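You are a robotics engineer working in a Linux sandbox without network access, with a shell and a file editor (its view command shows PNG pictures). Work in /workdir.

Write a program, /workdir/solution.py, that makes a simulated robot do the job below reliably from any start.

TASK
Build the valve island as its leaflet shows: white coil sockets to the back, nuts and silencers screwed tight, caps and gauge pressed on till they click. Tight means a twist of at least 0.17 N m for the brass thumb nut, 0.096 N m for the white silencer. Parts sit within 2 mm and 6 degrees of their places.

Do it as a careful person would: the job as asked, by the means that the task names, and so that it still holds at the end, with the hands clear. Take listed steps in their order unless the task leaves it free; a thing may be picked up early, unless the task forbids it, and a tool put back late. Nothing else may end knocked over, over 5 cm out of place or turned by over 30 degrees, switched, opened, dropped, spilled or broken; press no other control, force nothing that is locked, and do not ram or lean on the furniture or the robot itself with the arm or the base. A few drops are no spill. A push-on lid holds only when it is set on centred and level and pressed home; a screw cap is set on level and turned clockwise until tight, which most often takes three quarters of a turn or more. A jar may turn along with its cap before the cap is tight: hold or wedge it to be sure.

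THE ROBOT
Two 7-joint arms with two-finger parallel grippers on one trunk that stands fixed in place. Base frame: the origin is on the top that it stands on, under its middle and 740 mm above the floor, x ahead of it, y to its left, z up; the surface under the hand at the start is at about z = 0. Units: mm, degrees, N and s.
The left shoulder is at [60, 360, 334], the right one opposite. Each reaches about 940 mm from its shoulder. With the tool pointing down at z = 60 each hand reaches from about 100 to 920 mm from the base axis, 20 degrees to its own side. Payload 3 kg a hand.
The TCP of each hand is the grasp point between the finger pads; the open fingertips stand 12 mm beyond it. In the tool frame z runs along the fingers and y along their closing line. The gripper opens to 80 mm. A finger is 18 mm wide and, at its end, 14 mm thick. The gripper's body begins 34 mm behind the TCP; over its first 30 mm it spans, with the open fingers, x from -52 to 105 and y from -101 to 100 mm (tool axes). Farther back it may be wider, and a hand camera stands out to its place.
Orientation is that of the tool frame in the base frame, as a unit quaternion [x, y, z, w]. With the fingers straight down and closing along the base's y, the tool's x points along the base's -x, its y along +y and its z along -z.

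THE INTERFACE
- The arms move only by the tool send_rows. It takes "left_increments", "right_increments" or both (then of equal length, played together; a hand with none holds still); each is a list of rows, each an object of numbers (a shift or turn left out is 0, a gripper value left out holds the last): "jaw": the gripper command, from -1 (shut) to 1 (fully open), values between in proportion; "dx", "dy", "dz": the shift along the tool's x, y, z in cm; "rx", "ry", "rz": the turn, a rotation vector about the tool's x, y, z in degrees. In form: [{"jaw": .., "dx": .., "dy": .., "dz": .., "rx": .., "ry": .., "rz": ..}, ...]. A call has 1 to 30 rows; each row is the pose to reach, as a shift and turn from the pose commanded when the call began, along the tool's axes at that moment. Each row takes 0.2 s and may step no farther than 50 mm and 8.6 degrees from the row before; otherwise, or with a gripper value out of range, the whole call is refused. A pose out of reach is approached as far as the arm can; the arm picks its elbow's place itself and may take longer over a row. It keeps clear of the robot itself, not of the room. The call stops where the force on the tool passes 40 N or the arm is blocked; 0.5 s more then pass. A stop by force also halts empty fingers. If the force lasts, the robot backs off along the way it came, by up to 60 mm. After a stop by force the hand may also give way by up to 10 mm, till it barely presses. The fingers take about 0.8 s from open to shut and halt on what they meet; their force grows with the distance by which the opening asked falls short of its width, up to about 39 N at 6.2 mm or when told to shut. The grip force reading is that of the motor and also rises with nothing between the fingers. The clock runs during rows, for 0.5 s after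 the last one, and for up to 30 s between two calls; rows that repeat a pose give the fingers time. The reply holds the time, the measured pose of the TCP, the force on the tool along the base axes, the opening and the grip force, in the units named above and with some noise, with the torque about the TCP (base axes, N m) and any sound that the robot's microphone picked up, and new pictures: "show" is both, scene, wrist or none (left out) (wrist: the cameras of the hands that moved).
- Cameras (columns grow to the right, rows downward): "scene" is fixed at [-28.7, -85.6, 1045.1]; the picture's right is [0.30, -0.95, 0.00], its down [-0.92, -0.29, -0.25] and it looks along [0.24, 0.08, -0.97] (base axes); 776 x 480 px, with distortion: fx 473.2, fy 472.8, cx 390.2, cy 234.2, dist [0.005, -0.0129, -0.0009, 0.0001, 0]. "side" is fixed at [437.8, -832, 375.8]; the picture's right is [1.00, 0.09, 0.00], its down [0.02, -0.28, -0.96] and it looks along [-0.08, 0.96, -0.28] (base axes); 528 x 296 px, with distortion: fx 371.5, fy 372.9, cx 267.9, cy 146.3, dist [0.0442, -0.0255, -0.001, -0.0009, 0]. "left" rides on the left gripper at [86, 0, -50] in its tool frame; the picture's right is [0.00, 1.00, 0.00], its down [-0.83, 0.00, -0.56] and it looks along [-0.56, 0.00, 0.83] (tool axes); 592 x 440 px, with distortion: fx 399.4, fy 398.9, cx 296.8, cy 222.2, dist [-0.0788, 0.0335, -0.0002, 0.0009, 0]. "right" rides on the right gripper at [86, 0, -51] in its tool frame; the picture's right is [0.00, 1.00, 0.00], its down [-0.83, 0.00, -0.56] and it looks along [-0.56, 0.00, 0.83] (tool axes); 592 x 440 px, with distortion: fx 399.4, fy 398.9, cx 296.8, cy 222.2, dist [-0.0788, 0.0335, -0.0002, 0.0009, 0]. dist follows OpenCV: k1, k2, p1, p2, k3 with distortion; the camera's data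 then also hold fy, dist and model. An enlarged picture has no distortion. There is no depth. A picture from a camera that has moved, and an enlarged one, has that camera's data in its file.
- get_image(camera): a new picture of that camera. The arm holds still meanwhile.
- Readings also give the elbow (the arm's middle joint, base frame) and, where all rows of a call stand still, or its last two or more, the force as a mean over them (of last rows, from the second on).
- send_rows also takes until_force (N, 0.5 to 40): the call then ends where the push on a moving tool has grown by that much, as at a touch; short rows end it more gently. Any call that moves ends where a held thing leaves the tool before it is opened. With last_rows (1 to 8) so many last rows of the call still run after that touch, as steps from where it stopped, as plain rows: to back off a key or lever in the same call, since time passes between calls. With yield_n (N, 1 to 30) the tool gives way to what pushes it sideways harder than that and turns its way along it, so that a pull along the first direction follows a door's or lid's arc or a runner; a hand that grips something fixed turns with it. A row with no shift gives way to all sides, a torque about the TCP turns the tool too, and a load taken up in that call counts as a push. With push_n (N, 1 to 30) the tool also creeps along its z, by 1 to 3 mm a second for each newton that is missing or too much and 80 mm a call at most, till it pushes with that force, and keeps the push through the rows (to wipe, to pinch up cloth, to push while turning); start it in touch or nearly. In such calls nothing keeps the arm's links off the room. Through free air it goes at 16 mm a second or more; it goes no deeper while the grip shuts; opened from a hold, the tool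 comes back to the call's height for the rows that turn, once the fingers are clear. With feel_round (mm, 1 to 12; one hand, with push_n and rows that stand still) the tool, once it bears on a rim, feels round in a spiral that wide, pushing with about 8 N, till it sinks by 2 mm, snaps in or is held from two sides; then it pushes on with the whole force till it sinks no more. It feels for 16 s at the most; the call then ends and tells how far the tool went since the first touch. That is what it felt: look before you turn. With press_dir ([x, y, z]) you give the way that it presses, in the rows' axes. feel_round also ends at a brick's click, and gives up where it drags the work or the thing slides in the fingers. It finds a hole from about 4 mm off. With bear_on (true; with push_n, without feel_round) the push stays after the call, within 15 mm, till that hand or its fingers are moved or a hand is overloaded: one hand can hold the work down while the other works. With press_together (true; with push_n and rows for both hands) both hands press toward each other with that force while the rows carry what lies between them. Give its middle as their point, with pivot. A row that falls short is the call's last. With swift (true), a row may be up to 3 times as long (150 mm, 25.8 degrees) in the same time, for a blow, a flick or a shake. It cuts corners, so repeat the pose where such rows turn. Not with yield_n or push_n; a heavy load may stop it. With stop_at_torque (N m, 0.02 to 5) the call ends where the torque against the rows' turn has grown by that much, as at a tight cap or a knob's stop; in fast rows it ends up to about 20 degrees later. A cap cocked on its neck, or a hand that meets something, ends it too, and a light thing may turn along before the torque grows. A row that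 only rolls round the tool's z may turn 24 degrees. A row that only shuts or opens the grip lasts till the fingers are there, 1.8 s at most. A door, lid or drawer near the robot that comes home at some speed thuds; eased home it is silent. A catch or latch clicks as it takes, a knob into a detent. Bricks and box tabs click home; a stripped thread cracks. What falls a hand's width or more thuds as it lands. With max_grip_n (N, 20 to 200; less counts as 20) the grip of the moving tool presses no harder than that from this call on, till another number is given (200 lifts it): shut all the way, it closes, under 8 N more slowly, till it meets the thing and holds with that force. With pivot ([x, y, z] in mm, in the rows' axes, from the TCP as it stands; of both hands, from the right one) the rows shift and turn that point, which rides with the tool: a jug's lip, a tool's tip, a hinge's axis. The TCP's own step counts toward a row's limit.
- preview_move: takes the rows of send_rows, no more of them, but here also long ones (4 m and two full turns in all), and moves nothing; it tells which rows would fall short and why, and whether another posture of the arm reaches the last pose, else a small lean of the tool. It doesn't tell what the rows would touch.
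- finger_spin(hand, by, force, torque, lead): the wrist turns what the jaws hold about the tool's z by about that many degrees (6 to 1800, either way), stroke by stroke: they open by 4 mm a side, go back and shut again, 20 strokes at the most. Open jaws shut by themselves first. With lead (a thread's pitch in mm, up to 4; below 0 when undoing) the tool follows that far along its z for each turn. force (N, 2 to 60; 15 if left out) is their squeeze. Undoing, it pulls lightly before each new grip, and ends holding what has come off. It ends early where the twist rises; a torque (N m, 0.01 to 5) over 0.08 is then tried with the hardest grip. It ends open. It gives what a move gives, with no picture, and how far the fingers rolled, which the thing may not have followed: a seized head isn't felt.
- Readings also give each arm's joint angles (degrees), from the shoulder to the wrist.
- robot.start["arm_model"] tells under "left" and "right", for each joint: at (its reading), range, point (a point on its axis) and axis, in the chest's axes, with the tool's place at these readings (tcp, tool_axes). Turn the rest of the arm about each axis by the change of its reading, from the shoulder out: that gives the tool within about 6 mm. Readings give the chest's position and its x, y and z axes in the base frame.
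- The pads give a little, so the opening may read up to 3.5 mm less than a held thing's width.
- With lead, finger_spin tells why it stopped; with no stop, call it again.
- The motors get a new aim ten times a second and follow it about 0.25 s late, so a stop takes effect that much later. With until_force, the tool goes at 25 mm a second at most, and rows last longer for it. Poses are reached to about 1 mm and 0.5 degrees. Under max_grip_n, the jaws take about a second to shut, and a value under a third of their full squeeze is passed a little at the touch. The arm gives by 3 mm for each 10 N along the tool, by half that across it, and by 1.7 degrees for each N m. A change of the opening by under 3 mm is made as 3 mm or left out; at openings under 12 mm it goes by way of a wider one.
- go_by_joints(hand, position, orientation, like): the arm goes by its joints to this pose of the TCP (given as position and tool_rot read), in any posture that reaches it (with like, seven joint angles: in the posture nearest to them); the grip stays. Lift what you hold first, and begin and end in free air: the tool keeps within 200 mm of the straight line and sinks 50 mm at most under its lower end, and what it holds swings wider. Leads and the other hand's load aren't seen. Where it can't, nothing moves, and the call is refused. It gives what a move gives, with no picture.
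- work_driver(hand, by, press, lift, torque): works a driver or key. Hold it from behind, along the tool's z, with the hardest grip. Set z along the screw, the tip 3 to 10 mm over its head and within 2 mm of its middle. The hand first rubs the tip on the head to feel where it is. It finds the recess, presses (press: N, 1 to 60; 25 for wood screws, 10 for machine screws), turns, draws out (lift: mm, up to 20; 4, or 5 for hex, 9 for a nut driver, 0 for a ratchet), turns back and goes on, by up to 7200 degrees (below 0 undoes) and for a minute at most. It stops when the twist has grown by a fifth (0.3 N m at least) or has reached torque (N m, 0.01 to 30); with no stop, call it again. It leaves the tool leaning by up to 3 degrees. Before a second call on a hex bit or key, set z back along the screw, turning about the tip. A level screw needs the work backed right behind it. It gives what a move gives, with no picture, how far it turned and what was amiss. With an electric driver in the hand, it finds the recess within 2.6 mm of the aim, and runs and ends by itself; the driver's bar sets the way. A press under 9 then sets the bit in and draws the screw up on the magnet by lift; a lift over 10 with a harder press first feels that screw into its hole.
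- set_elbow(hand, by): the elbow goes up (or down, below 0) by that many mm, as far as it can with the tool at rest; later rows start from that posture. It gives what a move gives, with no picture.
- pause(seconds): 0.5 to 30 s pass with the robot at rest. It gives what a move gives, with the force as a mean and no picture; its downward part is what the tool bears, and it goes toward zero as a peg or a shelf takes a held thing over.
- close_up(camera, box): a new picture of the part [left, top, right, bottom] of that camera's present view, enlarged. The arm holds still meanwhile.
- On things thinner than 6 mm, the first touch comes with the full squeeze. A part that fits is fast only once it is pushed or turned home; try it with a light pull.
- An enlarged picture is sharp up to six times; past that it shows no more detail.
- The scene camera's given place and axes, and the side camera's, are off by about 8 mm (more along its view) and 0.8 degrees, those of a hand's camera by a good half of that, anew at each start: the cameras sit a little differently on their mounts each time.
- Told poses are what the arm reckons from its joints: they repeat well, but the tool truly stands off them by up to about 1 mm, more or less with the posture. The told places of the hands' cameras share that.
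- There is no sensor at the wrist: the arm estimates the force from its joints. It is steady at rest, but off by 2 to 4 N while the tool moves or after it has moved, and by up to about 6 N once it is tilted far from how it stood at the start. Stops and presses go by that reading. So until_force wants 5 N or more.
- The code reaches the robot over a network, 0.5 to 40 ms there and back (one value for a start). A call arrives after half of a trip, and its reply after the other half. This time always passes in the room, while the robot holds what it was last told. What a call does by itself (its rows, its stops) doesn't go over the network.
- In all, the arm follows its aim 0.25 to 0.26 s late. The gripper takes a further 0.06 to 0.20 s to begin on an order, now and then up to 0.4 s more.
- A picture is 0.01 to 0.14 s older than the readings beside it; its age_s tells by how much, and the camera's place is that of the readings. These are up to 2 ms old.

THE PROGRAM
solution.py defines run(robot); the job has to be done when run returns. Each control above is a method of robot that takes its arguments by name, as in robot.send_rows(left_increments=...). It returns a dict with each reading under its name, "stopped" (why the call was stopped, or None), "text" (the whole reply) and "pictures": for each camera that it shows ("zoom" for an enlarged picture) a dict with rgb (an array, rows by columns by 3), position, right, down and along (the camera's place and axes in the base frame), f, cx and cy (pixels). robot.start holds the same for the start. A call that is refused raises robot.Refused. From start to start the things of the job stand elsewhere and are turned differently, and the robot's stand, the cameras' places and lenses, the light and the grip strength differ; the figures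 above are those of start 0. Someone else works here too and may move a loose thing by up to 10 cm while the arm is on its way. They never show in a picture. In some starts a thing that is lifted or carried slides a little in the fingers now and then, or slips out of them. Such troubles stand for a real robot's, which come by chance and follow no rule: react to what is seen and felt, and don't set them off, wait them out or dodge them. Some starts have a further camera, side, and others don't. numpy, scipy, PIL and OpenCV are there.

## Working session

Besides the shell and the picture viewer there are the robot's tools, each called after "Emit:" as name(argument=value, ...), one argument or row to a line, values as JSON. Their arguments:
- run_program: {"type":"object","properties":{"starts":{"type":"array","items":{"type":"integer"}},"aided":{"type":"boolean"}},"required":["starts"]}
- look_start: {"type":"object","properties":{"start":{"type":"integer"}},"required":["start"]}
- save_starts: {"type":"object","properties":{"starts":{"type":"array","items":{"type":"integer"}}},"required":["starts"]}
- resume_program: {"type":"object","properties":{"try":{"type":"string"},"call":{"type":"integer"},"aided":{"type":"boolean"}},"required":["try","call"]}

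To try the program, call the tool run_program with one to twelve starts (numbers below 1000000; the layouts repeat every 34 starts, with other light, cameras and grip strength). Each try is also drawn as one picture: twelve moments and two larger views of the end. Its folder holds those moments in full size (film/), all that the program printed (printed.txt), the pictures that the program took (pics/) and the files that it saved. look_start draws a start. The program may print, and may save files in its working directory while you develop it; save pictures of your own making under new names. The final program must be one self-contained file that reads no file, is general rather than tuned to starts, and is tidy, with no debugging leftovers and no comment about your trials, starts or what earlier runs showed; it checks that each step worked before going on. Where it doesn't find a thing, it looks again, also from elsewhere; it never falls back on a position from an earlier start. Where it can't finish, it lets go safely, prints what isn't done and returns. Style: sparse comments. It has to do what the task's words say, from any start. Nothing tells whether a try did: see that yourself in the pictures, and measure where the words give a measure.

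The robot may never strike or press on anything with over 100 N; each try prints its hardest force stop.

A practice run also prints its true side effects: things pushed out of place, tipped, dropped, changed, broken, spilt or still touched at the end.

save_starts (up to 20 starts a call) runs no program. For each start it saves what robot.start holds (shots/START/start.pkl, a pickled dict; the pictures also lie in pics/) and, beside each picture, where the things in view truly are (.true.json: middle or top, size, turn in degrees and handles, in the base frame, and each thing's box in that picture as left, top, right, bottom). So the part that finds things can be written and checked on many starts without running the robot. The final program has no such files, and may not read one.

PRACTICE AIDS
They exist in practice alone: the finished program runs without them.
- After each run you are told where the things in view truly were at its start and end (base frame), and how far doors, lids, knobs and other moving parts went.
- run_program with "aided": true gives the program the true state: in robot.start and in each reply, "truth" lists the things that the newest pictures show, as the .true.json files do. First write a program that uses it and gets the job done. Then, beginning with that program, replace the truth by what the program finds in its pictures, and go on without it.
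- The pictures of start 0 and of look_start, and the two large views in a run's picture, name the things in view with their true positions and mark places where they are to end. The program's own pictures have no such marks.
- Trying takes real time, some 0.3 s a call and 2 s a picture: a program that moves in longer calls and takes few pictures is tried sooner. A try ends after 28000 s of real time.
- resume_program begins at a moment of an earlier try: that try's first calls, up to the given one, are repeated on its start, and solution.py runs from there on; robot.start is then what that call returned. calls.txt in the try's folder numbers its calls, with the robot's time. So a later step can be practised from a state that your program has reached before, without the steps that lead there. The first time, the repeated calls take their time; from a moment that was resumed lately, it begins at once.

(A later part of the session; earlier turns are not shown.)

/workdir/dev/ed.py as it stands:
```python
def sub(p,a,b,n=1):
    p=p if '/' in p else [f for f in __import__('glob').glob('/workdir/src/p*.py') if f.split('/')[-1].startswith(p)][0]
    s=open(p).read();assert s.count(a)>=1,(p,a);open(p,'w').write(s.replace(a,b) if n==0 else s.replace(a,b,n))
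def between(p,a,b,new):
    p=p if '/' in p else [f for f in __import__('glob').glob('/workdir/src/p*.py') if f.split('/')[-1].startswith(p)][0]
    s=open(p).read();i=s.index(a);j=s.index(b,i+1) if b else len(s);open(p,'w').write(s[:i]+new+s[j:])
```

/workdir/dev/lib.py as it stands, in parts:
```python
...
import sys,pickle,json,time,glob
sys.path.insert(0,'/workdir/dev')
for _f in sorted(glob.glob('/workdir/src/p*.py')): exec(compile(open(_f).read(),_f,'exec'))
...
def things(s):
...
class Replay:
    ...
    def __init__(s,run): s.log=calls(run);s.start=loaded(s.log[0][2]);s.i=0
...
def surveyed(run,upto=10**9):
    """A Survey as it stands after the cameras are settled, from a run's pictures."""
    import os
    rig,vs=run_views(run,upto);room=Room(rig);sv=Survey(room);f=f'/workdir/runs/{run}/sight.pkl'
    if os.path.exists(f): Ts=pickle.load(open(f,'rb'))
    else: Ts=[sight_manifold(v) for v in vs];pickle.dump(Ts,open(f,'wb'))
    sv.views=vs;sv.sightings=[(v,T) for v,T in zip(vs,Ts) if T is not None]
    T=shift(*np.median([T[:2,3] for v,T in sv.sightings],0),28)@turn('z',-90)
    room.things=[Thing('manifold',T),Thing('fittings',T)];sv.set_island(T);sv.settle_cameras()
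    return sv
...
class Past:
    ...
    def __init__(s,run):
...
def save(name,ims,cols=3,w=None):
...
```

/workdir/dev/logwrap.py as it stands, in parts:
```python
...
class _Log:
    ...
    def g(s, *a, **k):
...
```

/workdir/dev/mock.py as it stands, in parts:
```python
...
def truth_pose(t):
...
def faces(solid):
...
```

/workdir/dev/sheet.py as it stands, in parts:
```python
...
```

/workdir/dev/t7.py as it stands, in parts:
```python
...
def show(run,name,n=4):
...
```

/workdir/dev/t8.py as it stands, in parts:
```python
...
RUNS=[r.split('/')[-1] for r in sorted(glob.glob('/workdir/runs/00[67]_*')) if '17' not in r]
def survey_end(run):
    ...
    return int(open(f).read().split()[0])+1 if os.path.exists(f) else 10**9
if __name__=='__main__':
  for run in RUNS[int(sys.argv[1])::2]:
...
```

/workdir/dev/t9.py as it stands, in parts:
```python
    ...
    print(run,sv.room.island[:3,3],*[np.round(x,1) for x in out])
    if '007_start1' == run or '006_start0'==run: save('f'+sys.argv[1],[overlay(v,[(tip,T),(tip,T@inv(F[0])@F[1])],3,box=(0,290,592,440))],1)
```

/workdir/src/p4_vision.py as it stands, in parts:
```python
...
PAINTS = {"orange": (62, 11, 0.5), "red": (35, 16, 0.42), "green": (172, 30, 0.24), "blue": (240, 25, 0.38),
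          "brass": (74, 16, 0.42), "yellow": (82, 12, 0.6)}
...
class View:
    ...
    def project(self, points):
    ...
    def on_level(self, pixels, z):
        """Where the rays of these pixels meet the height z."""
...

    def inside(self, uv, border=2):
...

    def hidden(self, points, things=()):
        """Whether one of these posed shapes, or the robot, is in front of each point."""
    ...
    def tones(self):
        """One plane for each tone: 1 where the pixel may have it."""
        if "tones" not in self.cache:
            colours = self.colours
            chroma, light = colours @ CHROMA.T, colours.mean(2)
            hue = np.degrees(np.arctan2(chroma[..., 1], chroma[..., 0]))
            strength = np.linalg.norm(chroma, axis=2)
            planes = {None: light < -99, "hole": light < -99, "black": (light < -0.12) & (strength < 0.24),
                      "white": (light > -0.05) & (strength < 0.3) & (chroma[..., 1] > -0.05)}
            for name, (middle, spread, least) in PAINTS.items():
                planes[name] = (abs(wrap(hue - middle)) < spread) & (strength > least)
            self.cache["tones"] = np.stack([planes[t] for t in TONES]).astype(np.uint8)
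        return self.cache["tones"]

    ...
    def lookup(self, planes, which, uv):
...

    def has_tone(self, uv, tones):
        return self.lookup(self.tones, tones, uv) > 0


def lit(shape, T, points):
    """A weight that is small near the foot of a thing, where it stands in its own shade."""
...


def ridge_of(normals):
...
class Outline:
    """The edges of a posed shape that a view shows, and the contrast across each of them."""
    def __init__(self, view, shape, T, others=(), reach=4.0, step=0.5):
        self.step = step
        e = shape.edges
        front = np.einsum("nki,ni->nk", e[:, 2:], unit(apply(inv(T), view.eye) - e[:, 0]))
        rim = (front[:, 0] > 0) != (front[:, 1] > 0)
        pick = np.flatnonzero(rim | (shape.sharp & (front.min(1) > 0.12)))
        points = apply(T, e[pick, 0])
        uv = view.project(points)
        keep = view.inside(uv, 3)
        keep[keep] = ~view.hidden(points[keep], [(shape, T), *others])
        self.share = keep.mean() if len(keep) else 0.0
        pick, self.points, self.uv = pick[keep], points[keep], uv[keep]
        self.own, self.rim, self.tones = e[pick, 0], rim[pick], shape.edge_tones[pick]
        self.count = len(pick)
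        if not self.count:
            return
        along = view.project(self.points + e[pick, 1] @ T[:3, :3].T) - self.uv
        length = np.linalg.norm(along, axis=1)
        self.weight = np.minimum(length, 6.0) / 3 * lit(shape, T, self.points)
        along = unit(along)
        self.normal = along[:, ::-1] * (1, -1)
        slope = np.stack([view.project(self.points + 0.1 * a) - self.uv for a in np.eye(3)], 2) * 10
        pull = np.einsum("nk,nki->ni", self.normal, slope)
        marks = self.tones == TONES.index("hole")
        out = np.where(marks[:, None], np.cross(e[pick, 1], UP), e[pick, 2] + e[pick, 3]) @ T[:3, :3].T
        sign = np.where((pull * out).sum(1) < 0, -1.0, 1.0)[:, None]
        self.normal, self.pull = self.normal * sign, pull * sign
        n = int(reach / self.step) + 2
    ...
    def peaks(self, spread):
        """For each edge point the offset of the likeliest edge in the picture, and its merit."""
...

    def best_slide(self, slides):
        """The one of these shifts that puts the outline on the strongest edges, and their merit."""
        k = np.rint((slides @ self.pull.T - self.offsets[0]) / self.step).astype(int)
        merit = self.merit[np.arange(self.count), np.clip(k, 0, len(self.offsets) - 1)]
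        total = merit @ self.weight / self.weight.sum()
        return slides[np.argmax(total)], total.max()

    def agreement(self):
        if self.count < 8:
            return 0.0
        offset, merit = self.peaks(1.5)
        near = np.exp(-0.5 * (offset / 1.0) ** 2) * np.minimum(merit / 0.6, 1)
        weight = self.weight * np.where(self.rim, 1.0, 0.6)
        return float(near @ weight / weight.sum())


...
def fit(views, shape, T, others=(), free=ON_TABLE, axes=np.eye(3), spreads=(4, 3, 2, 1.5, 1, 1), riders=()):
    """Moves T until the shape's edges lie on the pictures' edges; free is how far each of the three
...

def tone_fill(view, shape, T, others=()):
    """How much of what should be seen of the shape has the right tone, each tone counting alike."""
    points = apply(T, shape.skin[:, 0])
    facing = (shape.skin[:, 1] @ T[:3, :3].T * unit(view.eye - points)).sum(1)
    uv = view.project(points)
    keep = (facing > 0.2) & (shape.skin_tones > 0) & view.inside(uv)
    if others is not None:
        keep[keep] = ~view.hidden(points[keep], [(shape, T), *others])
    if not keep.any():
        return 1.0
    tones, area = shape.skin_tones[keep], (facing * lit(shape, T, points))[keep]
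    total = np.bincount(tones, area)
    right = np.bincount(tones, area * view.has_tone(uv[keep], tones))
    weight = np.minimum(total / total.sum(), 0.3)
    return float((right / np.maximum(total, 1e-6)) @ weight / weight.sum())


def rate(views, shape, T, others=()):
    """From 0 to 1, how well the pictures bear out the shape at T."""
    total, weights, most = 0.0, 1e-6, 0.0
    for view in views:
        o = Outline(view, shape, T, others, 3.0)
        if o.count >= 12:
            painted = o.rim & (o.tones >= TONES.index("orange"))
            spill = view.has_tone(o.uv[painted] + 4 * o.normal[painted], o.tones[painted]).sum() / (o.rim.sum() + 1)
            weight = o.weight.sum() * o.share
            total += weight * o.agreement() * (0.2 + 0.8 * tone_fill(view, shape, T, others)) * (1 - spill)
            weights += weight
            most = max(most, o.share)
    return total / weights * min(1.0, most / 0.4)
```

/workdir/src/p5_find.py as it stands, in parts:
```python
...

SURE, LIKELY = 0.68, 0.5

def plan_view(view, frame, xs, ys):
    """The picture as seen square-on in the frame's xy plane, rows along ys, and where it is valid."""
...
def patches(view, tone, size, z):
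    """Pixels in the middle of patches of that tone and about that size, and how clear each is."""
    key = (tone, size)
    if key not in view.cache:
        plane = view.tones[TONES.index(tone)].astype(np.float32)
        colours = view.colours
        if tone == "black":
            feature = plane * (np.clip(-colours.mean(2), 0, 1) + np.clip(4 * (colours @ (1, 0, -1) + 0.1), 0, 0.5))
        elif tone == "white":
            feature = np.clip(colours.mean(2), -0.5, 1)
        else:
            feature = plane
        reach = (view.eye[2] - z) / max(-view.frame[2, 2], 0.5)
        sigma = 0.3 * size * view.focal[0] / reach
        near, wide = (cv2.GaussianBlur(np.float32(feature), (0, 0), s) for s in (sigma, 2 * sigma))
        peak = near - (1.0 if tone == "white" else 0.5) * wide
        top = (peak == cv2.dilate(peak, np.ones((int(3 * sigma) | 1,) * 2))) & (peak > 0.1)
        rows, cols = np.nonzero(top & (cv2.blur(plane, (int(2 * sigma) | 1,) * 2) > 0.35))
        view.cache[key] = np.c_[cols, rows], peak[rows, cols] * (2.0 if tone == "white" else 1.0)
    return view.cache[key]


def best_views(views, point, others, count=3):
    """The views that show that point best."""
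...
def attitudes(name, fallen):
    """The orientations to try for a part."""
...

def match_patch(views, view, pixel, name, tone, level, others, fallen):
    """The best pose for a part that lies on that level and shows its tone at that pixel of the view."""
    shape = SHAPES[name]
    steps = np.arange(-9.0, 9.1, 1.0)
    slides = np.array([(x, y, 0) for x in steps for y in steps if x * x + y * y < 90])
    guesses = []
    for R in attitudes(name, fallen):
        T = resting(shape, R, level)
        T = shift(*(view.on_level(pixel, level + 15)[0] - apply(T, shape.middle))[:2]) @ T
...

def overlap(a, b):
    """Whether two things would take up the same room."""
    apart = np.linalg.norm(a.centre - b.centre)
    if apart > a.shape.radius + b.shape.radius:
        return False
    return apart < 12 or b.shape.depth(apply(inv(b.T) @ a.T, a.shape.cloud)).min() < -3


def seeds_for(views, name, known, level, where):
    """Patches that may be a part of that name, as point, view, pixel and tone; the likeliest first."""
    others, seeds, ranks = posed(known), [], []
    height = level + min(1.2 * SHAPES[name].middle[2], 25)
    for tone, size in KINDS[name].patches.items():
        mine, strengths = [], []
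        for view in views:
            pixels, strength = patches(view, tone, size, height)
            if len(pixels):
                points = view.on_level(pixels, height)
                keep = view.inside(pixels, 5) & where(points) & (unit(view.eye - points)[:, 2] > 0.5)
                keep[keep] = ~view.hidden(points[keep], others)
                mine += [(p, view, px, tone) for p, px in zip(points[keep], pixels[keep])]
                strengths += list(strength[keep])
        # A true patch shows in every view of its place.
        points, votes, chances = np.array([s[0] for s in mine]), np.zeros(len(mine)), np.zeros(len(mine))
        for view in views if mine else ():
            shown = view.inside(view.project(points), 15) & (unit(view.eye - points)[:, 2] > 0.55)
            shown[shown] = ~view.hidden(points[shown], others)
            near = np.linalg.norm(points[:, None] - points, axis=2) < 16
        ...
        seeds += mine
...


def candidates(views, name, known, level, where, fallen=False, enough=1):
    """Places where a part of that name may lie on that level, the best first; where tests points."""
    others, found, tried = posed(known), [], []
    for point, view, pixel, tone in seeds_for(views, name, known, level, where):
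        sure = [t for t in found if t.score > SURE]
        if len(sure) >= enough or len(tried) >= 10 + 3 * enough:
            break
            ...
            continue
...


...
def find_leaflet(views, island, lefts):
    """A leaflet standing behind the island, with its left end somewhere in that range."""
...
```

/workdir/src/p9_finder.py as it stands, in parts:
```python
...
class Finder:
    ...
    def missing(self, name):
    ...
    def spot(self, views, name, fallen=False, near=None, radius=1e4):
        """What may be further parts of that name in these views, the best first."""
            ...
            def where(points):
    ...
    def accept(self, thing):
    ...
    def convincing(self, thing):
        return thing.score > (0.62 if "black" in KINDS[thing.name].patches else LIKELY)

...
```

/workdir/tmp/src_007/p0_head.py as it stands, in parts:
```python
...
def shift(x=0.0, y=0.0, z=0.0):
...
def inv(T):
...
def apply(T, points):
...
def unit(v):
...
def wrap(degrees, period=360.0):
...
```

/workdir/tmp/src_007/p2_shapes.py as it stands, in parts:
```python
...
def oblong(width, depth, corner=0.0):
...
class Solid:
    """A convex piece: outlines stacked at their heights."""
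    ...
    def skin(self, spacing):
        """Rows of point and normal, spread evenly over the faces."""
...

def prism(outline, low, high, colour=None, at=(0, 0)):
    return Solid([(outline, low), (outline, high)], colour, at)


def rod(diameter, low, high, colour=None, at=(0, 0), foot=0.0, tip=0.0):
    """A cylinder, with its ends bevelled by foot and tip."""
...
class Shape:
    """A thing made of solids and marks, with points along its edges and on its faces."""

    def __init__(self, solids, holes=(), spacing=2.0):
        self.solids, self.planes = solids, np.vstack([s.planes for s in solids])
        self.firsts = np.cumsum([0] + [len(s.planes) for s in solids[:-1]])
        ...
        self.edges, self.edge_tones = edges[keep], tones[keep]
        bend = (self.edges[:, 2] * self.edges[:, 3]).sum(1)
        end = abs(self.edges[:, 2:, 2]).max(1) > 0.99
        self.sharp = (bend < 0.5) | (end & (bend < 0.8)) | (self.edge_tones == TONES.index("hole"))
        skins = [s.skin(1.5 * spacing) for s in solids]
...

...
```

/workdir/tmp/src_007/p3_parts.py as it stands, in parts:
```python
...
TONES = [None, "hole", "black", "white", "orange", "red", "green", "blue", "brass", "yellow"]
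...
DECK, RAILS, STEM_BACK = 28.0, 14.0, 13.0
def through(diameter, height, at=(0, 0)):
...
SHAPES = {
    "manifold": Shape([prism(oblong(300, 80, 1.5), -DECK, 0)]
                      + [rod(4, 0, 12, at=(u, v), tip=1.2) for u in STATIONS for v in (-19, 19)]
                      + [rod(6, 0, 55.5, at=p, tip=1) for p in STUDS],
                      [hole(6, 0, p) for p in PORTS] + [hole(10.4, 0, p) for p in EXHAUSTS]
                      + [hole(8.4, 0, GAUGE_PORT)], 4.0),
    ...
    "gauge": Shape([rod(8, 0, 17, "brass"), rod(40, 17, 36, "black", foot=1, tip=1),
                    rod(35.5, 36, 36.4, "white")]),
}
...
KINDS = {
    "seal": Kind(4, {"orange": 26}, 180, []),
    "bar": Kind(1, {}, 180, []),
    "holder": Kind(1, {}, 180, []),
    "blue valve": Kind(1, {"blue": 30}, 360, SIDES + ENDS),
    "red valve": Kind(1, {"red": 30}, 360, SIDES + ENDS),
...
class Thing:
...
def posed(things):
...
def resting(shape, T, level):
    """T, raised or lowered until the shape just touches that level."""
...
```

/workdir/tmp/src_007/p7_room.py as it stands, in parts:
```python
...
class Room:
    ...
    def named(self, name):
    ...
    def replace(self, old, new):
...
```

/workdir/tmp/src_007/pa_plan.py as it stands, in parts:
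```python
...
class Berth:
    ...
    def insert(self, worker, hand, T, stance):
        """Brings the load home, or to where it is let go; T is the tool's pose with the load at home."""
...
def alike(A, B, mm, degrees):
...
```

View /workdir/tmp/f0.png

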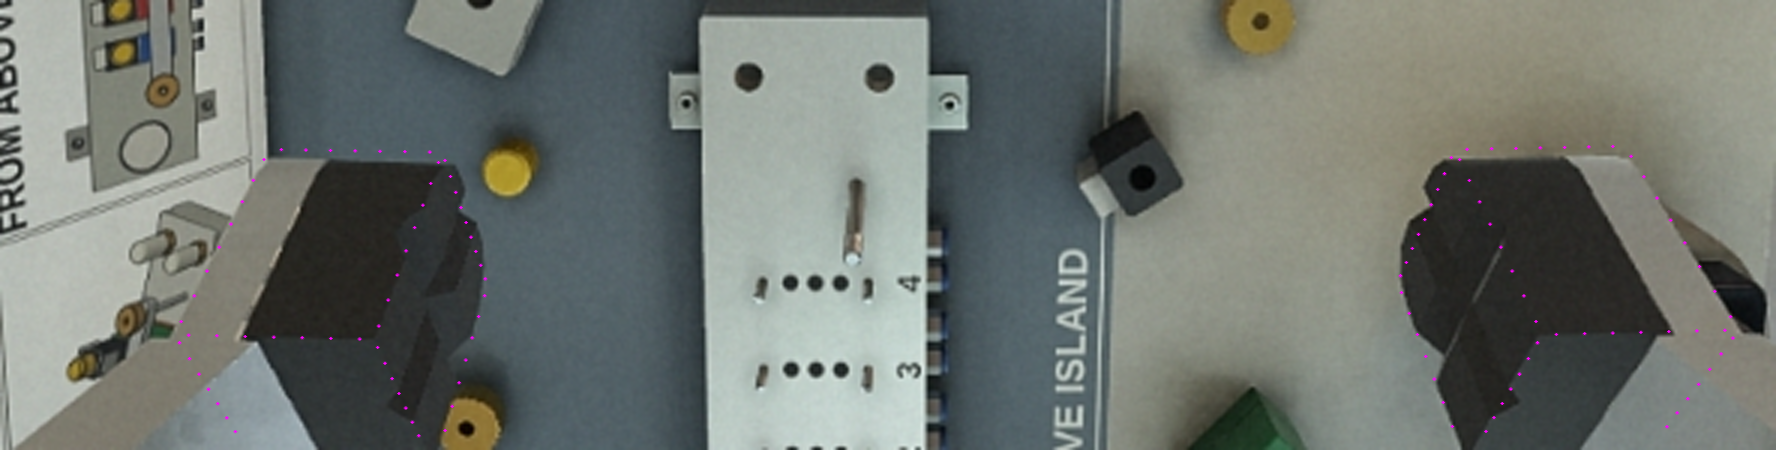

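```bash
cd /workdir && cat > /tmp/e.py <<'E'
import sys;sys.path.insert(0,'/workdir/dev')
from ed import *
sub('p4','''"""One plane for each tone: 1 where the pixel may have it."""''','''"""One plane for each tone: 100 where the pixel has it, less where a sheen could hide it."""''')
sub('p4','''            self.cache["tones"] = np.stack([planes[t] for t in TONES]).astype(np.uint8)''',
'''            tones = np.uint8([100 * planes[t] for t in TONES])
            tones[TONES.index("black")][~planes["black"] & (light < 0.25) & (strength < 0.2)] = 70
            self.cache["tones"] = tones''')
sub('p4','return self.lookup(self.tones, tones, uv) > 0','return self.lookup(self.tones, tones, uv) == 100')
sub('p5','plane = view.tones[TONES.index(tone)].astype(np.float32)','plane = np.float32(view.tones[TONES.index(tone)] == 100)')
between('p4','    def best_slide(','    def agreement','')
between('p4','def tone_fill(','def rate(','''def coat(view, shape, T, others=None):
    """Pixels, tones and weights of the painted faces in view; each tone counts about alike."""
    points = apply(T, shape.skin[:, 0])
    facing = (shape.skin[:, 1] @ T[:3, :3].T * unit(view.eye - points)).sum(1)
    uv = view.project(points)
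    keep = (facing > 0.2) & (shape.skin_tones > 0) & view.inside(uv)
    keep[keep] = ~view.hidden(points[keep], [(shape, T), *(others or ())])
    tones, area = shape.skin_tones[keep], (facing * lit(shape, T, points))[keep]
    total = np.bincount(tones, area)
    weight = area * (np.minimum(total / max(total.sum(), 1e-6), 0.3) / np.maximum(total, 1e-6))[tones]
    return uv[keep], tones, weight / max(weight.sum(), 1e-6)


def tone_fill(view, shape, T, others=()):
    uv, tones, weight = coat(view, shape, T, others)
    return view.lookup(view.tones, tones, uv) @ weight / 100 if len(uv) else 1.0


def best_slide(view, shape, T, slides, blur, others=()):
    """The merit and the pose of the shape after the best of these shifts, taking edges up to blur mm off."""
    middle = apply(T, shape.middle)
    size = int(2 * blur * view.focal[0] / np.linalg.norm(view.eye - middle)) | 1
    if size not in view.cache:
        view.cache[size] = np.array([cv2.blur(cv2.dilate(p, np.ones((size, size))), (3, 3)) for p in view.ridges])
    o, (uv, tones, weight) = Outline(view, shape, T, others, 0.0), coat(view, shape, T, others)
    if o.count < 12:
        return 0.0, T
    moves = (view.project(middle + slides) - view.project(middle))[None]
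    edges = o.weight @ view.lookup(view.cache[size], ridge_of(o.normal), o.uv[:, None] + moves) / o.weight.sum() / 255
    few = slice(None, None, len(uv) // 60 + 1)
    fill = weight[few] @ view.lookup(view.tones, tones[few], uv[few, None] + moves) / 100 / weight[few].sum() \\
        if len(uv) else 1.0
    merit = edges * (0.2 + 0.8 * fill)
    return merit.max(), shift(*slides[np.argmax(merit)]) @ T


''')
sub('p4','def coat(view, shape, T, others=None):','def coat(view, shape, T, others=()):')
sub('p4','[(shape, T), *(others or ())]','[(shape, T), *others]')
between('p5','def match_patch(','def overlap(','''def match_patch(views, view, pixel, name, level, others, fallen):
    """The best pose for a part that lies on that level and shows some of itself at that pixel of the view."""
    shape, guesses = SHAPES[name], []
    reach = min(0.8 * shape.radius, 26)
    slides = np.array([(x, y, 0) for x in np.arange(-26, 27, 2.0) for y in np.arange(-26, 27, 2.0)
                       if np.hypot(x, y) <= reach])
    for R in attitudes(name, fallen):
        T = resting(shape, R, level)
        middle = apply(T, shape.skin[shape.skin_tones > 0, 0].mean(0))
        T = shift(*(view.on_level(pixel, middle[2] + 5)[0] - middle)[:2]) @ T
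        guesses.append(best_slide(view, shape, T, slides, 1.4))
    guesses.sort(key=lambda g: -g[0])
    best = None
    for merit, T in guesses[:6 if fallen else 4]:
        if merit < max(0.3, 0.8 * guesses[0][0]) or (best and best.score > SURE):
            break
        scale = max(1.0, view.focal[0] / np.linalg.norm(view.eye - T[:3, 3]))
        T = fit([view], shape, T, others, spreads=np.geomspace(2.5 * scale, 1.2, 4))
        if rate([view], shape, T, others) > 0.25:
            T = fit(views, shape, T, others, spreads=(2.5, 1.5, 1))
            score = rate(views, shape, T, others)
            if best is None or score > best.score:
                best = Thing(name, T, score)
    return best


''')
sub('p5','view, pixel, name, tone, level, others, fallen)','view, pixel, name, level, others, fallen)')
sub('p5','as point, view, pixel and tone;','as point, view and pixel;')
sub('p5','mine += [(p, view, px, tone) for','mine += [(p, view, px) for')
sub('p5','for point, view, pixel, tone in seeds_for','for point, view, pixel in seeds_for')
E
python3 /tmp/e.py && cat > dev/t4.py <<'E'
"""Stock over the logged surveys: scores of true and false candidates."""
from t8 import *
def stock(run):
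    sv=surveyed(run,survey_end(run));room=sv.room;F=Finder(sv);s=int(run.split('start')[1]);t=time.time()
    truth=[Thing(*truth_pose(x)) for x in things(s%34)];out=[];vs=sv.views
    room.replace([],[find_leaflet(vs,room.island,(-380,-100)),find_leaflet(vs,room.island,(440,520))])
    for name in KINDS:
        mine=[x for x in truth if x.name==name];txt=[];t0=time.time()
        for c in F.spot(vs,name):
            d=min([np.linalg.norm(c.centre-x.centre) for x in mine]+[999]);ok=d<4
            took=F.missing(name) and not any(overlap(c,x) for x in room.named(name)) and F.convincing(c)
            if took: F.accept(c)
            if c.score>.25: txt.append(('%d'%(100*c.score))+('' if ok else '?' if len(mine)<KINDS[name].count else '!')+('' if took else '-'))
        out.append(name[:3]+':'+','.join(txt)+(' MISS' if F.missing(name) else '')+('(%ds)'%(time.time()-t0) if time.time()-t0>6 else ''))
    print(run[2:],' '.join(out),'%ds'%(time.time()-t),flush=True)
    pickle.dump([(x.name,x.T,x.score) for x in room.things],open(f'/workdir/tmp/stock_{run}.pkl','wb'))
if __name__=='__main__':
    for run in (RUNS[int(sys.argv[1])::2] if len(sys.argv[1])==1 else sys.argv[1:]): stock(run)
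E
cd dev && (timeout 570 python3 -u t4.py 0 > /tmp/o0 2>&1 & timeout 570 python3 -u t4.py 1 > /tmp/o1 2>&1; wait; cat /tmp/o0 /tmp/o1)
```

```text
6_start0 sea:90,90,88,86 bar:92 hol:88? blu:56 red:72,26!- gre:73 cap:70,59?,59,32?- nut:76,74 sil:72?,70? gau:46?-,31?-,25?- MISS coi:74,74,74,37!- blo:89,46!- 14s
6_start16 sea:90,76,73,73 bar:88 hol:81? blu:71 red:72 gre:68 cap:68?,66,55,27?- nut:82,70 sil:64?,53? gau:51?-,26?- MISS coi:81,74,74,35!-,32!- blo:70 15s
6_start3 sea:87,82,81,81 bar:89 hol: MISS blu:71 red:82 gre:80 cap:66,29?- MISS nut:88 MISS sil:68? MISS gau: MISS coi:82,38!-,32!-,30!- MISS blo:85 13s
6_start7 sea:85,84,83,77 bar:81 hol:87? blu:59 red:74,27!- gre:62 cap:71,70?,66,29?- nut:86,74 sil:66?,56? gau:60?-,39?-,26?- MISS coi:77,76,76 blo:76 15s
7_start1 sea:86,85,85,84 bar:88 hol:77? blu:61 red:78 gre:67 cap:73,66?,66,29?- nut:82,75 sil:70?,56? gau:58?-,30?- MISS coi:85,81,72,33!- blo:68,38!- 15s
7_start2 sea:89,88,88,86 bar:80 hol:94? blu:68 red:80 gre:80 cap:73,66?,61,29?- nut:86,73 sil:76?,68? gau:65?,31?-,26?- coi:79,78!,69,35!- blo:53!-,44!-,41!-,33!-,32!-,27!- MISS 14s
7_start6 sea:92,89,89,88 bar:85 hol:90? blu:69 red:71 gre:81 cap:74,66?,65,30?- nut:80,70 sil:74?,55? gau:59?-,33?-,31?-,25?- MISS coi:77,74,69,36!-,29!- blo:76,38!- 15s
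6_start12 sea:88,84,83,82 bar:93 hol:89? blu:70 red:70,26!- gre:67 cap:74,71,62?,33?- nut:81,78 sil:72?,59? gau:82?,38?- coi:84,82,75,27!- blo:73 14s
6_start25 sea:95,90,87,86 bar:94 hol:89? blu:69 red:81,25!- gre:72 cap:73,68?,65 nut:86,83 sil:70?,59?,26?- gau:63?,37?- coi:84,83,75,37!- blo:90,46!- 16s
6_start4 sea:86,85,84,84 bar:91 hol:86? blu:67,27!- red:74 gre: MISS cap:78,67,66?,34?-,31?- nut:80,77 sil:63?,52?,25?- gau:71?,36?- coi:85,83,80 blo:51!-,48-,39!-,30!-,29!-,26!- MISS 14s
6_start9 sea:90,89,87,86 bar:93 hol:89? blu:74 red:78 gre:75 cap:68,67?,65,29?- nut:79,74 sil:69?,58?,28?- gau:32?-,25?- MISS coi:89,73,73,35!-,33!- blo:90,35!-,30!- 15s
7_start18 sea:94,85,85,84 bar:88 hol:88? blu:55 red:85,25!- gre:78 cap:71,68,66?,25?- nut:85,82 sil:64?,57? gau:56?-,31?-,27?- MISS coi:85,83,74,36!- blo:90,40!- 14s
7_start20 sea:84,81,74,66 bar:71 hol:88? blu:54 red:70 gre:61 cap:70?,63,61,32?- nut:77,70 sil:69?,61? gau:54?-,31?- MISS coi:76,72,71,32!- blo:64,60!-,43!-,35!-,27!- 16s
```

```bash
cd /workdir && cat >> dev/lib.py <<'E'
def marked(view,shape,T,others=(),size=330,r=None):
    """Crop with edge points, green where borne out."""
    o=Outline(view,shape,T,others,3.);c=view.project(apply(T,shape.middle));r=r or int(shape.radius*view.focal[0]/np.linalg.norm(view.eye-apply(T,shape.middle)))+8;z=size/(2*r)
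    M=np.float32([[z,0,(r-c[0])*z],[0,z,(r-c[1])*z]]);im=cv2.warpAffine(view.rgb,M,(size,size),flags=cv2.INTER_CUBIC)
    if o.count:
        off,m=o.peaks(1.5);g=np.exp(-.5*off**2)*np.minimum(m/.6,1)
        for p,x in zip(o.uv,g): cv2.circle(im,tuple(((M@np.r_[p,1])*8).astype(int).tolist()),10,(int(255*(1-x)),int(255*x),0),-1,cv2.LINE_AA,3)
    cv2.putText(im,'%.2f f%.2f'%(rate([view],shape,T,others),tone_fill(view,shape,T,others)),(3,16),0,.55,(255,255,0),1)
    return im
E
cat > /tmp/a.py <<'E'
import sys;sys.path.insert(0,'/workdir/dev')
from t8 import *
ims=[]
for run,name,k in (('006_start9','gauge',1),('006_start0','gauge',1),('007_start2','block',2),('006_start4','block',2),('007_start20','block',2)):
    sv=surveyed(run,survey_end(run));room=sv.room;F=Finder(sv)
    room.replace([],[Thing(*x) for x in pickle.load(open(f'/workdir/tmp/stock_{run}.pkl','rb')) if x[0] not in(name,'manifold','fittings')])
    for c in F.spot(sv.views,name)[:k]:
        O=posed(room.things);print(run,c.centre,c.score,[x['centre'] for x in things(int(run.split('start')[1])) if name in x['name']])
        ims+=[marked(v,c.shape,c.T,O,230) for v in (best_views(sv.views,c.centre,O)*3)[:3]]
save('a',ims,6)
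E
timeout 500 python3 /tmp/a.py
```

```text
006_start9 [ 579.03 -362.22   18.32] 0.32832350555631507 []
006_start0 [ 323.54 -303.49   18.28] 0.4654828433064541 []
007_start2 [ 666.07 -108.85   16.31] 0.536886482591829 [[267.0, 309.0, 16.0]]
007_start2 [ 246.29 -355.66   16.31] 0.44706674176345856 [[267.0, 309.0, 16.0]]
006_start4 [244.72 -56.64  16.53] 0.518417040136188 [[362.0, 438.0, 16.0]]
006_start4 [361.49 436.41  16.53] 0.48782511662671235 [[362.0, 438.0, 16.0]]
007_start20 [173.16 202.38  15.74] 0.6431591911407252 [[173.0, 203.0, 16.0]]
007_start20 [ 668.05 -415.04   15.74] 0.6081008059240745 [[173.0, 203.0, 16.0]]
```

View /workdir/tmp/a.png

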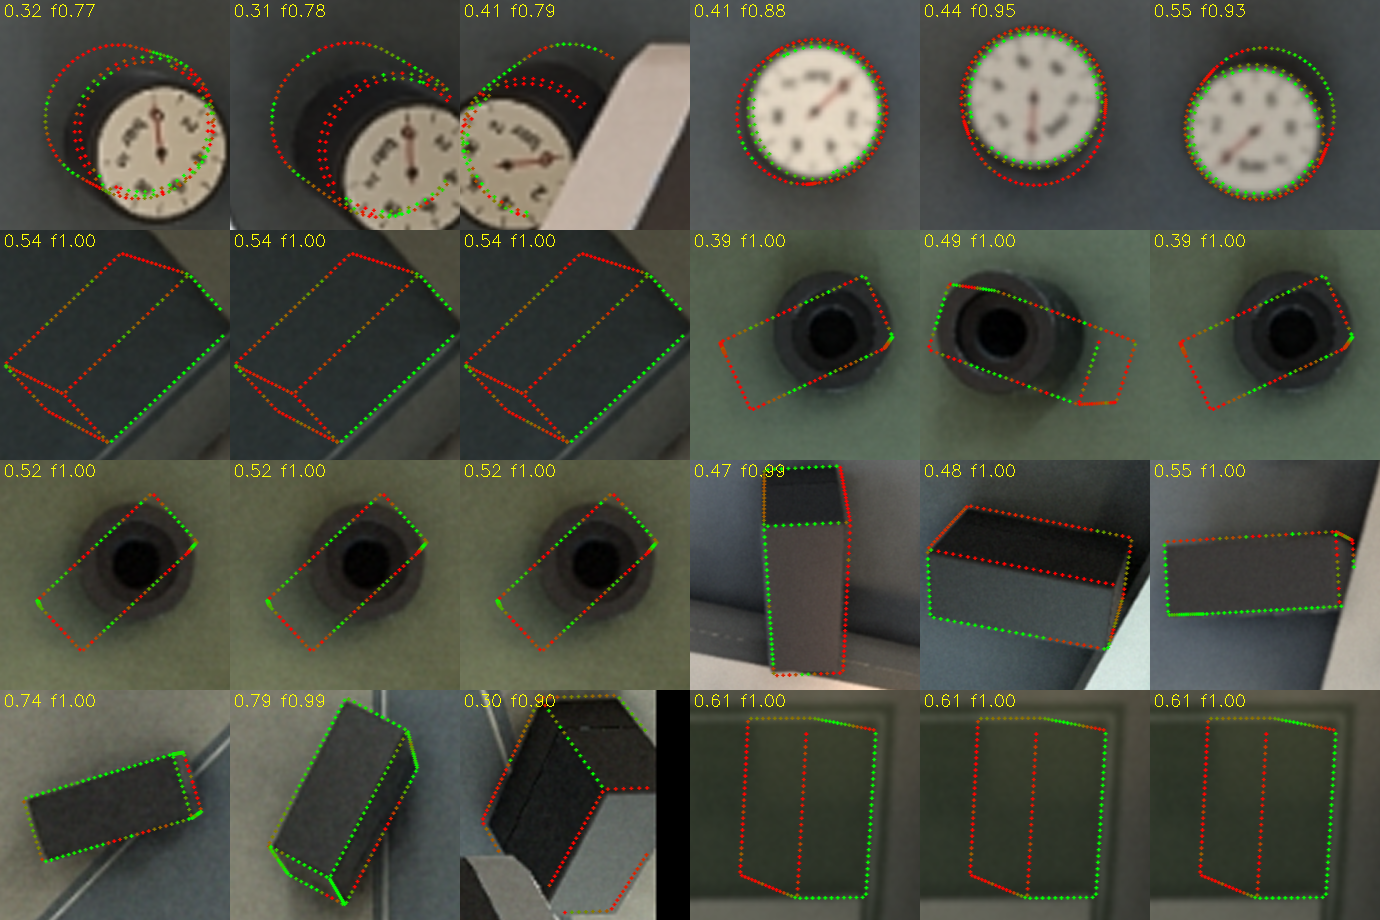

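```bash
cd /workdir && cat > /tmp/e.py <<'E'
import sys;sys.path.insert(0,'/workdir/dev')
from ed import *
sub('p2','''def prism(outline, low, high, colour=None, at=(0, 0)):
    return Solid([(outline, low), (outline, high)], colour, at)
''','''def prism(outline, low, high, colour=None, at=(0, 0), tip=0.0):
    return Solid([(outline, low), (outline, high - tip), (outline - tip * np.sign(outline), high)], colour, at)
''')
sub('p2','def __init__(self, solids, holes=(), spacing=2.0):\n        self.solids,','def __init__(self, solids, holes=(), spacing=2.0, faint=""):\n        self.solids,')
sub('p2','''        bend = (self.edges[:, 2]''','''        self.edge_weights = np.array([0.25 if tone == faint else 1.0 for tone in TONES])[self.edge_tones]
        bend = (self.edges[:, 2]''')
sub('p2','''"""A thing made of solids and marks, with points along its edges and on its faces."""''','''"""A thing made of solids and marks, with points along its edges and on its faces; faint is a tone
    whose edges hardly show."""''')
sub('p3','rod(35.5, 36, 36.4, "white")]),','rod(35.5, 36, 36.4, "white")], faint="black"),')
sub('p4','lit(shape, T, self.points)\n','lit(shape, T, self.points) * shape.edge_weights[pick]\n')
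sub('p4','''        return float(near @ weight / weight.sum())''','''        mean, a = near @ weight / weight.sum(), np.arange(8) * np.pi / 4
        sides = (self.normal @ [np.cos(a), np.sin(a)]).clip(0) ** 2 * weight[:, None]
        spare = 0.02 * weight.sum()
        return float(0.6 * mean + 0.4 * ((near @ sides + spare * mean) / (sides.sum(0) + spare)).min())''')
sub('p4','''    def agreement(self):
''','''    def agreement(self):
        """How much of the outline is borne out, on the whole and on its weakest side."""
''')
sub('p5','len(tried) >= 10 + 3 * enough','len(tried) >= 24 + 3 * enough')
E
python3 /tmp/e.py; cat > /tmp/a.py <<'E'
import sys;sys.path.insert(0,'/workdir/dev')
from t8 import *
def mk(name,b):
    if name=='block': return Shape([prism(oblong(22,52),0,32,'black',tip=b)])
    if name=='coil': return Shape([prism(oblong(22, 24, 2), 0, 28, "black",tip=b), prism(oblong(16, 9, 1), 7, 23, "white", (0, 16.5))],through(9.6, 28))
    if name=='bar': return Shape([prism(oblong(198, 16, 2), 0, 8,tip=b)], through(7, 8, (-88, 0)) + through(7, 8, (88, 0)), 3.0)
    if name=='seal': return Shape([prism(oblong(22, 52, 2), 0, 5, "orange",tip=b)],[h for v in (-19, -9, 0, 9, 19) for h in through(4.8 if abs(v) > 9 else 5.7, 5, (0, v))])
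    return Shape([prism(oblong(22, 52), 0, 32, name.split()[0],tip=b), rod(9, 32, 69, at=(0, STEM_BACK), tip=1.5)])
B=(0,.4,.8,1.2,1.6);res={}
for run in RUNS[int(sys.argv[1])::3]:
    sv=surveyed(run,survey_end(run));TH=[Thing(*x) for x in pickle.load(open(f'/workdir/tmp/stock_{run}.pkl','rb'))]
    for t in TH:
        if t.name in('block','coil','blue valve','red valve','green valve','bar','seal'):
            O=posed([x for x in TH if x is not t])
            for v in best_views(sv.views,t.centre,O,2):
                if np.linalg.norm(v.eye-t.centre)<260:
                    r=[]
                    for b in B: S=mk(t.name,b);r.append(rate([v],S,fit([v],S,t.T,O),O))
                    res.setdefault(t.name.split()[-1],[]).append(r)
for k,r in res.items(): print(k,len(r),np.mean(r,0))
E
(timeout 500 python3 /tmp/a.py 0 >/tmp/o0 2>&1 & timeout 500 python3 /tmp/a.py 1 > /tmp/o1 2>&1; wait; cat /tmp/o0 /tmp/o1)
```

```text
valve 4 [0.54 0.59 0.47 0.43 0.42]
coil 2 [0.77 0.67 0.59 0.54 0.51]
valve 3 [0.76 0.77 0.66 0.58 0.5 ]
coil 1 [0.67 0.6  0.49 0.44 0.34]
```

```bash
cd /workdir && cat > /tmp/e.py <<'E'
import sys;sys.path.insert(0,'/workdir/dev')
from ed import *
sub('p2','''def prism(outline, low, high, colour=None, at=(0, 0), tip=0.0):
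    return Solid([(outline, low), (outline, high - tip), (outline - tip * np.sign(outline), high)], colour, at)
''','''def prism(outline, low, high, colour=None, at=(0, 0)):
    return Solid([(outline, low), (outline, high)], colour, at)
''')
sub('p5','SURE, LIKELY = 0.68, 0.5','SURE, LIKELY = 0.58, 0.42')
sub('p9','(0.62 if "black" in KINDS[thing.name].patches else LIKELY)','(0.5 if "black" in KINDS[thing.name].patches else LIKELY)')
E
python3 /tmp/e.py; cd dev && (timeout 570 python3 -u t4.py 0 > /tmp/o0 2>&1 & timeout 570 python3 -u t4.py 1 > /tmp/o1 2>&1; wait; cat /tmp/o0 /tmp/o1)
```

```text
6_start0 sea:87,87,86,79 bar:87 hol:86? blu:51 red:63 gre:68 cap:62,47?,44 nut:72,67 sil:69?,64? gau:62? coi:71,70,68,32!- blo:80,39!- 13s
6_start16 sea:88,72,69,68 bar:83 hol:75? blu:66 red:67 gre:64 cap:61?,54,47 nut:79,66 sil:58?,51? gau:66? coi:76,69,65,29!-,28!- blo:59 14s
6_start3 sea:86,80,78,77 bar:85 hol: MISS blu:68 red:77 gre:77 cap:61 MISS nut:86 MISS sil:65?,32?- MISS gau: MISS coi:75,32!-,30!- MISS blo:79 16s
6_start7 sea:82,80,79,74 bar:79 hol:85? blu:49 red:67 gre:57 cap:64,61?,54 nut:81,71 sil:62?,52?,38?- gau:73?,27?-,25?- coi:73,71,70 blo:64 15s
7_start1 sea:84,84,81,81 bar:85 hol:71? blu:58 red:74 gre:64 cap:67,58,58? nut:79,71 sil:66?,53?,29?- gau:67? coi:82,76,68,31!- blo:63,33!- 15s
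7_start2 sea:86,85,85,82 bar:77 hol:89? blu:60 red:74 gre:77 cap:66,55?,50 nut:84,66 sil:73?,63? gau:77? coi:75,71!,65,32!- blo:48-,42!-,41!-,39!-,38!-,35!-,31!-,30!- MISS 16s
7_start6 sea:91,87,87,86 bar:76 hol:86? blu:64 red:67 gre:76 cap:66,56?,55 nut:75,65 sil:69?,51? gau:66?,27?- coi:74,68,65,34!- blo:68,33!- 15s
6_start12 sea:87,81,81,79 bar:88 hol:83? blu:63 red:58 gre:63 cap:72,69,52?,27?- nut:76,71 sil:67?,57? gau:84?,28?- coi:79,76,71 blo:65 14s
6_start25 sea:95,88,85,83 bar:92 hol:84? blu:64 red:78 gre:68 cap:65,57?,53 nut:81,80 sil:61?,54? gau:73?,26?- coi:80,79,71,33!- blo:87,43!- 15s
6_start4 sea:83,82,81,81 bar:88 hol:82? blu:64 red:67 gre: MISS cap:75,56?,49,27?-,26?- nut:75,69 sil:61?,49? gau:76?,29?- coi:78,77,74 blo:47!-,46-,32!-,28!-,27!-,27!-,26!- MISS 15s
6_start9 sea:88,87,84,82 bar:91 hol:83? blu:73 red:76 gre:71 cap:58,57,53? nut:73,69 sil:67?,56?,32?- gau:32?-,31?- MISS coi:85,68,64,30!-,27!- blo:85,30!- 16s
7_start18 sea:93,83,83,81 bar:85 hol:86? blu:49 red:80 gre:73 cap:66,60,52? nut:81,77 sil:61?,54?,30?- gau:64?,25?- coi:81,79,70,32!- blo:76,35!- 15s
7_start20 sea:80,77,67,61 bar:68 hol:83? blu:52 red:66 gre:55 cap:59?,57,48,25?- nut:71,65 sil:65?,58? gau:65? coi:68,67,66,27!- blo:59,37!- 13s
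```

```bash
cd /workdir && cat > /tmp/a.py <<'E'
import sys;sys.path.insert(0,'/workdir/dev')
from t8 import *
ims=[]
for run,names in (('006_start0',('cap','blue valve')),('007_start18',('blue valve','silencer')),('006_start16',('cap','silencer'))):
    sv=surveyed(run,survey_end(run));TH=[Thing(*x) for x in pickle.load(open(f'/workdir/tmp/stock_{run}.pkl','rb'))]
    for name in names:
        c=min([t for t in TH if t.name==name],key=lambda t:t.score);O=posed([t for t in TH if t is not c])
        ims+=[marked(v,c.shape,fit([v],c.shape,c.T,O),O,230) for v in (best_views(sv.views,c.centre,O)*3)[:3]]
run='006_start9';sv=surveyed(run,survey_end(run));S=SHAPES['gauge']
V=best_views(sv.views,np.array([579,-362,30.]),[],6)
for v in V:
    m,T=best_slide(v,S,shift(579,-362,0),np.array([(x,y,0) for x in range(-30,31) for y in range(-30,31)]),1.);print(v.call,v.hand,m,T[:3,3],v.eye);ims.append(marked(v,S,T,(),230))
save('a',ims,6)
E
timeout 500 python3 /tmp/a.py
```

```text
48 right 0.7758984744985522 [ 588. -364.    0.] [ 396.39 -441.28  435.68]
50 right 0.8002533597363762 [ 589. -363.    0.] [ 235.52 -442.29  436.2 ]
46 right 0.8344359433137098 [ 588. -364.    0.] [ 235.59 -323.09  435.64]
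```

View /workdir/tmp/a.png

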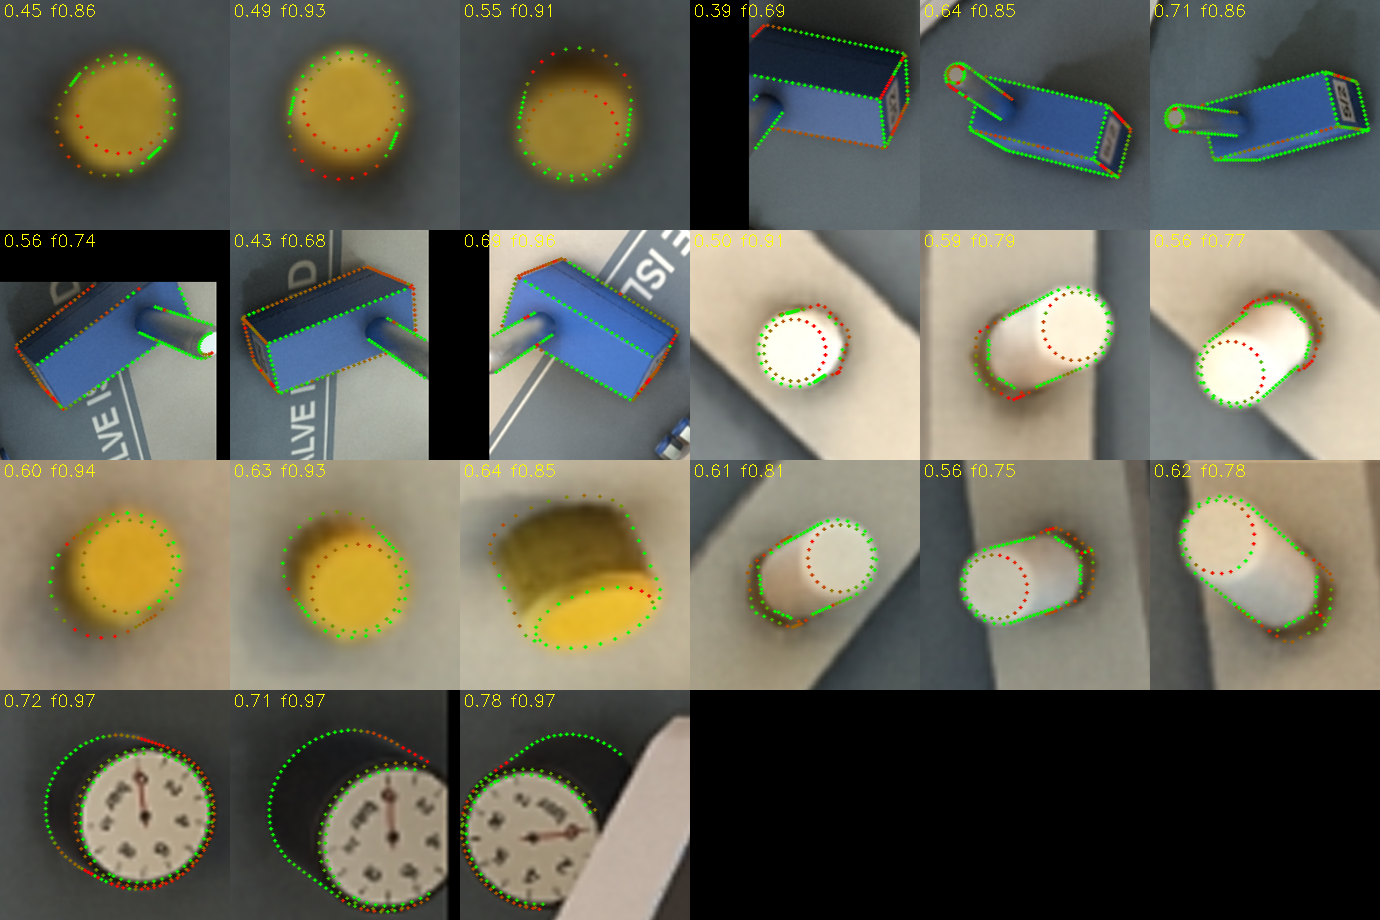

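```bash
cd /workdir && cat > /tmp/e.py <<'E'
import sys;sys.path.insert(0,'/workdir/dev')
from ed import *
sub('p4','weight = self.weight * np.where(self.rim, 1.0, 0.6)','weight = self.weight * self.plain')
sub('p4','''        self.count = len(pick)
''','''        self.count = len(pick)
        self.plain = np.where(self.rim, 1.0, np.where(shape.bevelled[pick], 0.15, 0.6))
''')
sub('p2','''        self.sharp = (bend < 0.5) | (end & (bend < 0.8)) | (self.edge_tones == TONES.index("hole"))''',
'''        self.bevelled = end & (bend >= 0.5) & (bend < 0.8)
        self.sharp = (bend < 0.5) | self.bevelled | (self.edge_tones == TONES.index("hole"))''')
sub('p4','''            tones[TONES.index("black")][~planes["black"] & (light < 0.25) & (strength < 0.2)] = 70
''','''            tones[TONES.index("black")][~planes["black"] & (light < 0.25) & (strength < 0.2)] = 70
            for name, (middle, spread, least) in PAINTS.items():
                shaded = (light < -0.3) & (abs(wrap(hue - middle)) < 1.5 * spread) & (strength > 0.55 * least)
                tones[TONES.index(name)][shaded & ~planes[name]] = 80
''')
sub('p4','less where a sheen could hide it','less where sheen or shade could hide it')
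E
python3 /tmp/e.py; cat > /tmp/a.py <<'E'
import sys;sys.path.insert(0,'/workdir/dev')
from t8 import *
ims=[]
for run in ('006_start9','006_start3','006_start4'):
    sv=surveyed(run,survey_end(run));TH=[Thing(*x) for x in pickle.load(open(f'/workdir/tmp/stock_{run}.pkl','rb'))]
    I=sv.room.island;print([apply(inv(I),t.T[:3,3]) for t in TH if t.name=='leaflet'],[(v.hand[0],*v.on_level(v.centre,0)[0,:2].round().tolist()) for v in sv.views[:]])
    xs,ys=np.arange(-640,640,2.),np.arange(400,-400,-2.);acc=np.zeros((len(ys),len(xs),3));best=np.zeros((len(ys),len(xs)))
    P=apply(I@shift(z=-18),np.stack([*np.meshgrid(xs,ys),0*best],-1))
    for v in sv.views:
        im,ok=plan_view(v,I@shift(z=-18),xs,ys);m=unit(v.eye-P)[...,2]*ok;m[ok]*=~v.hidden(P[ok]);u=m>best;acc[u]=im[u];best[u]=m[u]
    acc=np.uint8(acc).copy()
    for t in TH:
        for p in apply(inv(I)@t.T,t.shape.corners)[::3 if len(t.shape.corners)>30 else 1]: cv2.circle(acc,(int((p[0]+640)/2),int((400-p[1])/2)),1,(255,0,255),-1)
    ims.append(acc)
save('a',ims,2)
E
timeout 500 python3 /tmp/a.py
```

```text
[array([ 21.7 , 169.76, -28.  ]), array([685.03, 213.68, -28.  ])] [('l', 316.0, -46.0), ('l', 264.0, -88.0), ('l', 296.0, -70.0), ('l', 292.0, -95.0), ('l', 311.0, -73.0), ('l', 321.0, -51.0), ('l', 268.0, 156.0), ('l', 428.0, 360.0), ('l', 255.0, 352.0), ('r', 294.0, -84.0), ('r', 279.0, -55.0), ('r', 305.0, -55.0), ('r', 305.0, -73.0), ('r', 301.0, -73.0), ('r', 314.0, -83.0), ('r', 266.0, -294.0), ('r', 425.0, -471.0), ('r', 264.0, -471.0), ('r', 263.0, -70.0)]
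[array([ 12.51, 216.27, -28.  ]), array([650., 120., -28.])] [('l', 298.0, 60.0), ('l', 282.0, 20.0), ('l', 311.0, 21.0), ('l', 308.0, 39.0), ('l', 308.0, 44.0), ('l', 324.0, 61.0), ('l', 277.0, 267.0), ('l', 432.0, 476.0), ('l', 278.0, 41.0), ('l', 272.0, 476.0), ('r', 304.0, 22.0), ('r', 287.0, 71.0), ('r', 309.0, 63.0), ('r', 312.0, 46.0), ('r', 313.0, 38.0), ('r', 321.0, 24.0)]
[array([ 27.41, 210.3 , -28.  ]), array([684.97, 214.62, -28.01])] [('l', 282.0, 301.0), ('l', 258.0, 419.0), ('l', 293.0, 428.0), ('l', 291.0, 429.0), ('l', 251.0, 649.0), ('l', 254.0, 208.0), ('l', 251.0, 857.0), ('l', 413.0, 209.0), ('l', 410.0, 648.0), ('r', 290.0, 435.0), ('r', 290.0, 440.0), ('r', 288.0, 454.0), ('r', 297.0, 438.0), ('r', 284.0, 431.0), ('r', 258.0, 21.0)]
```

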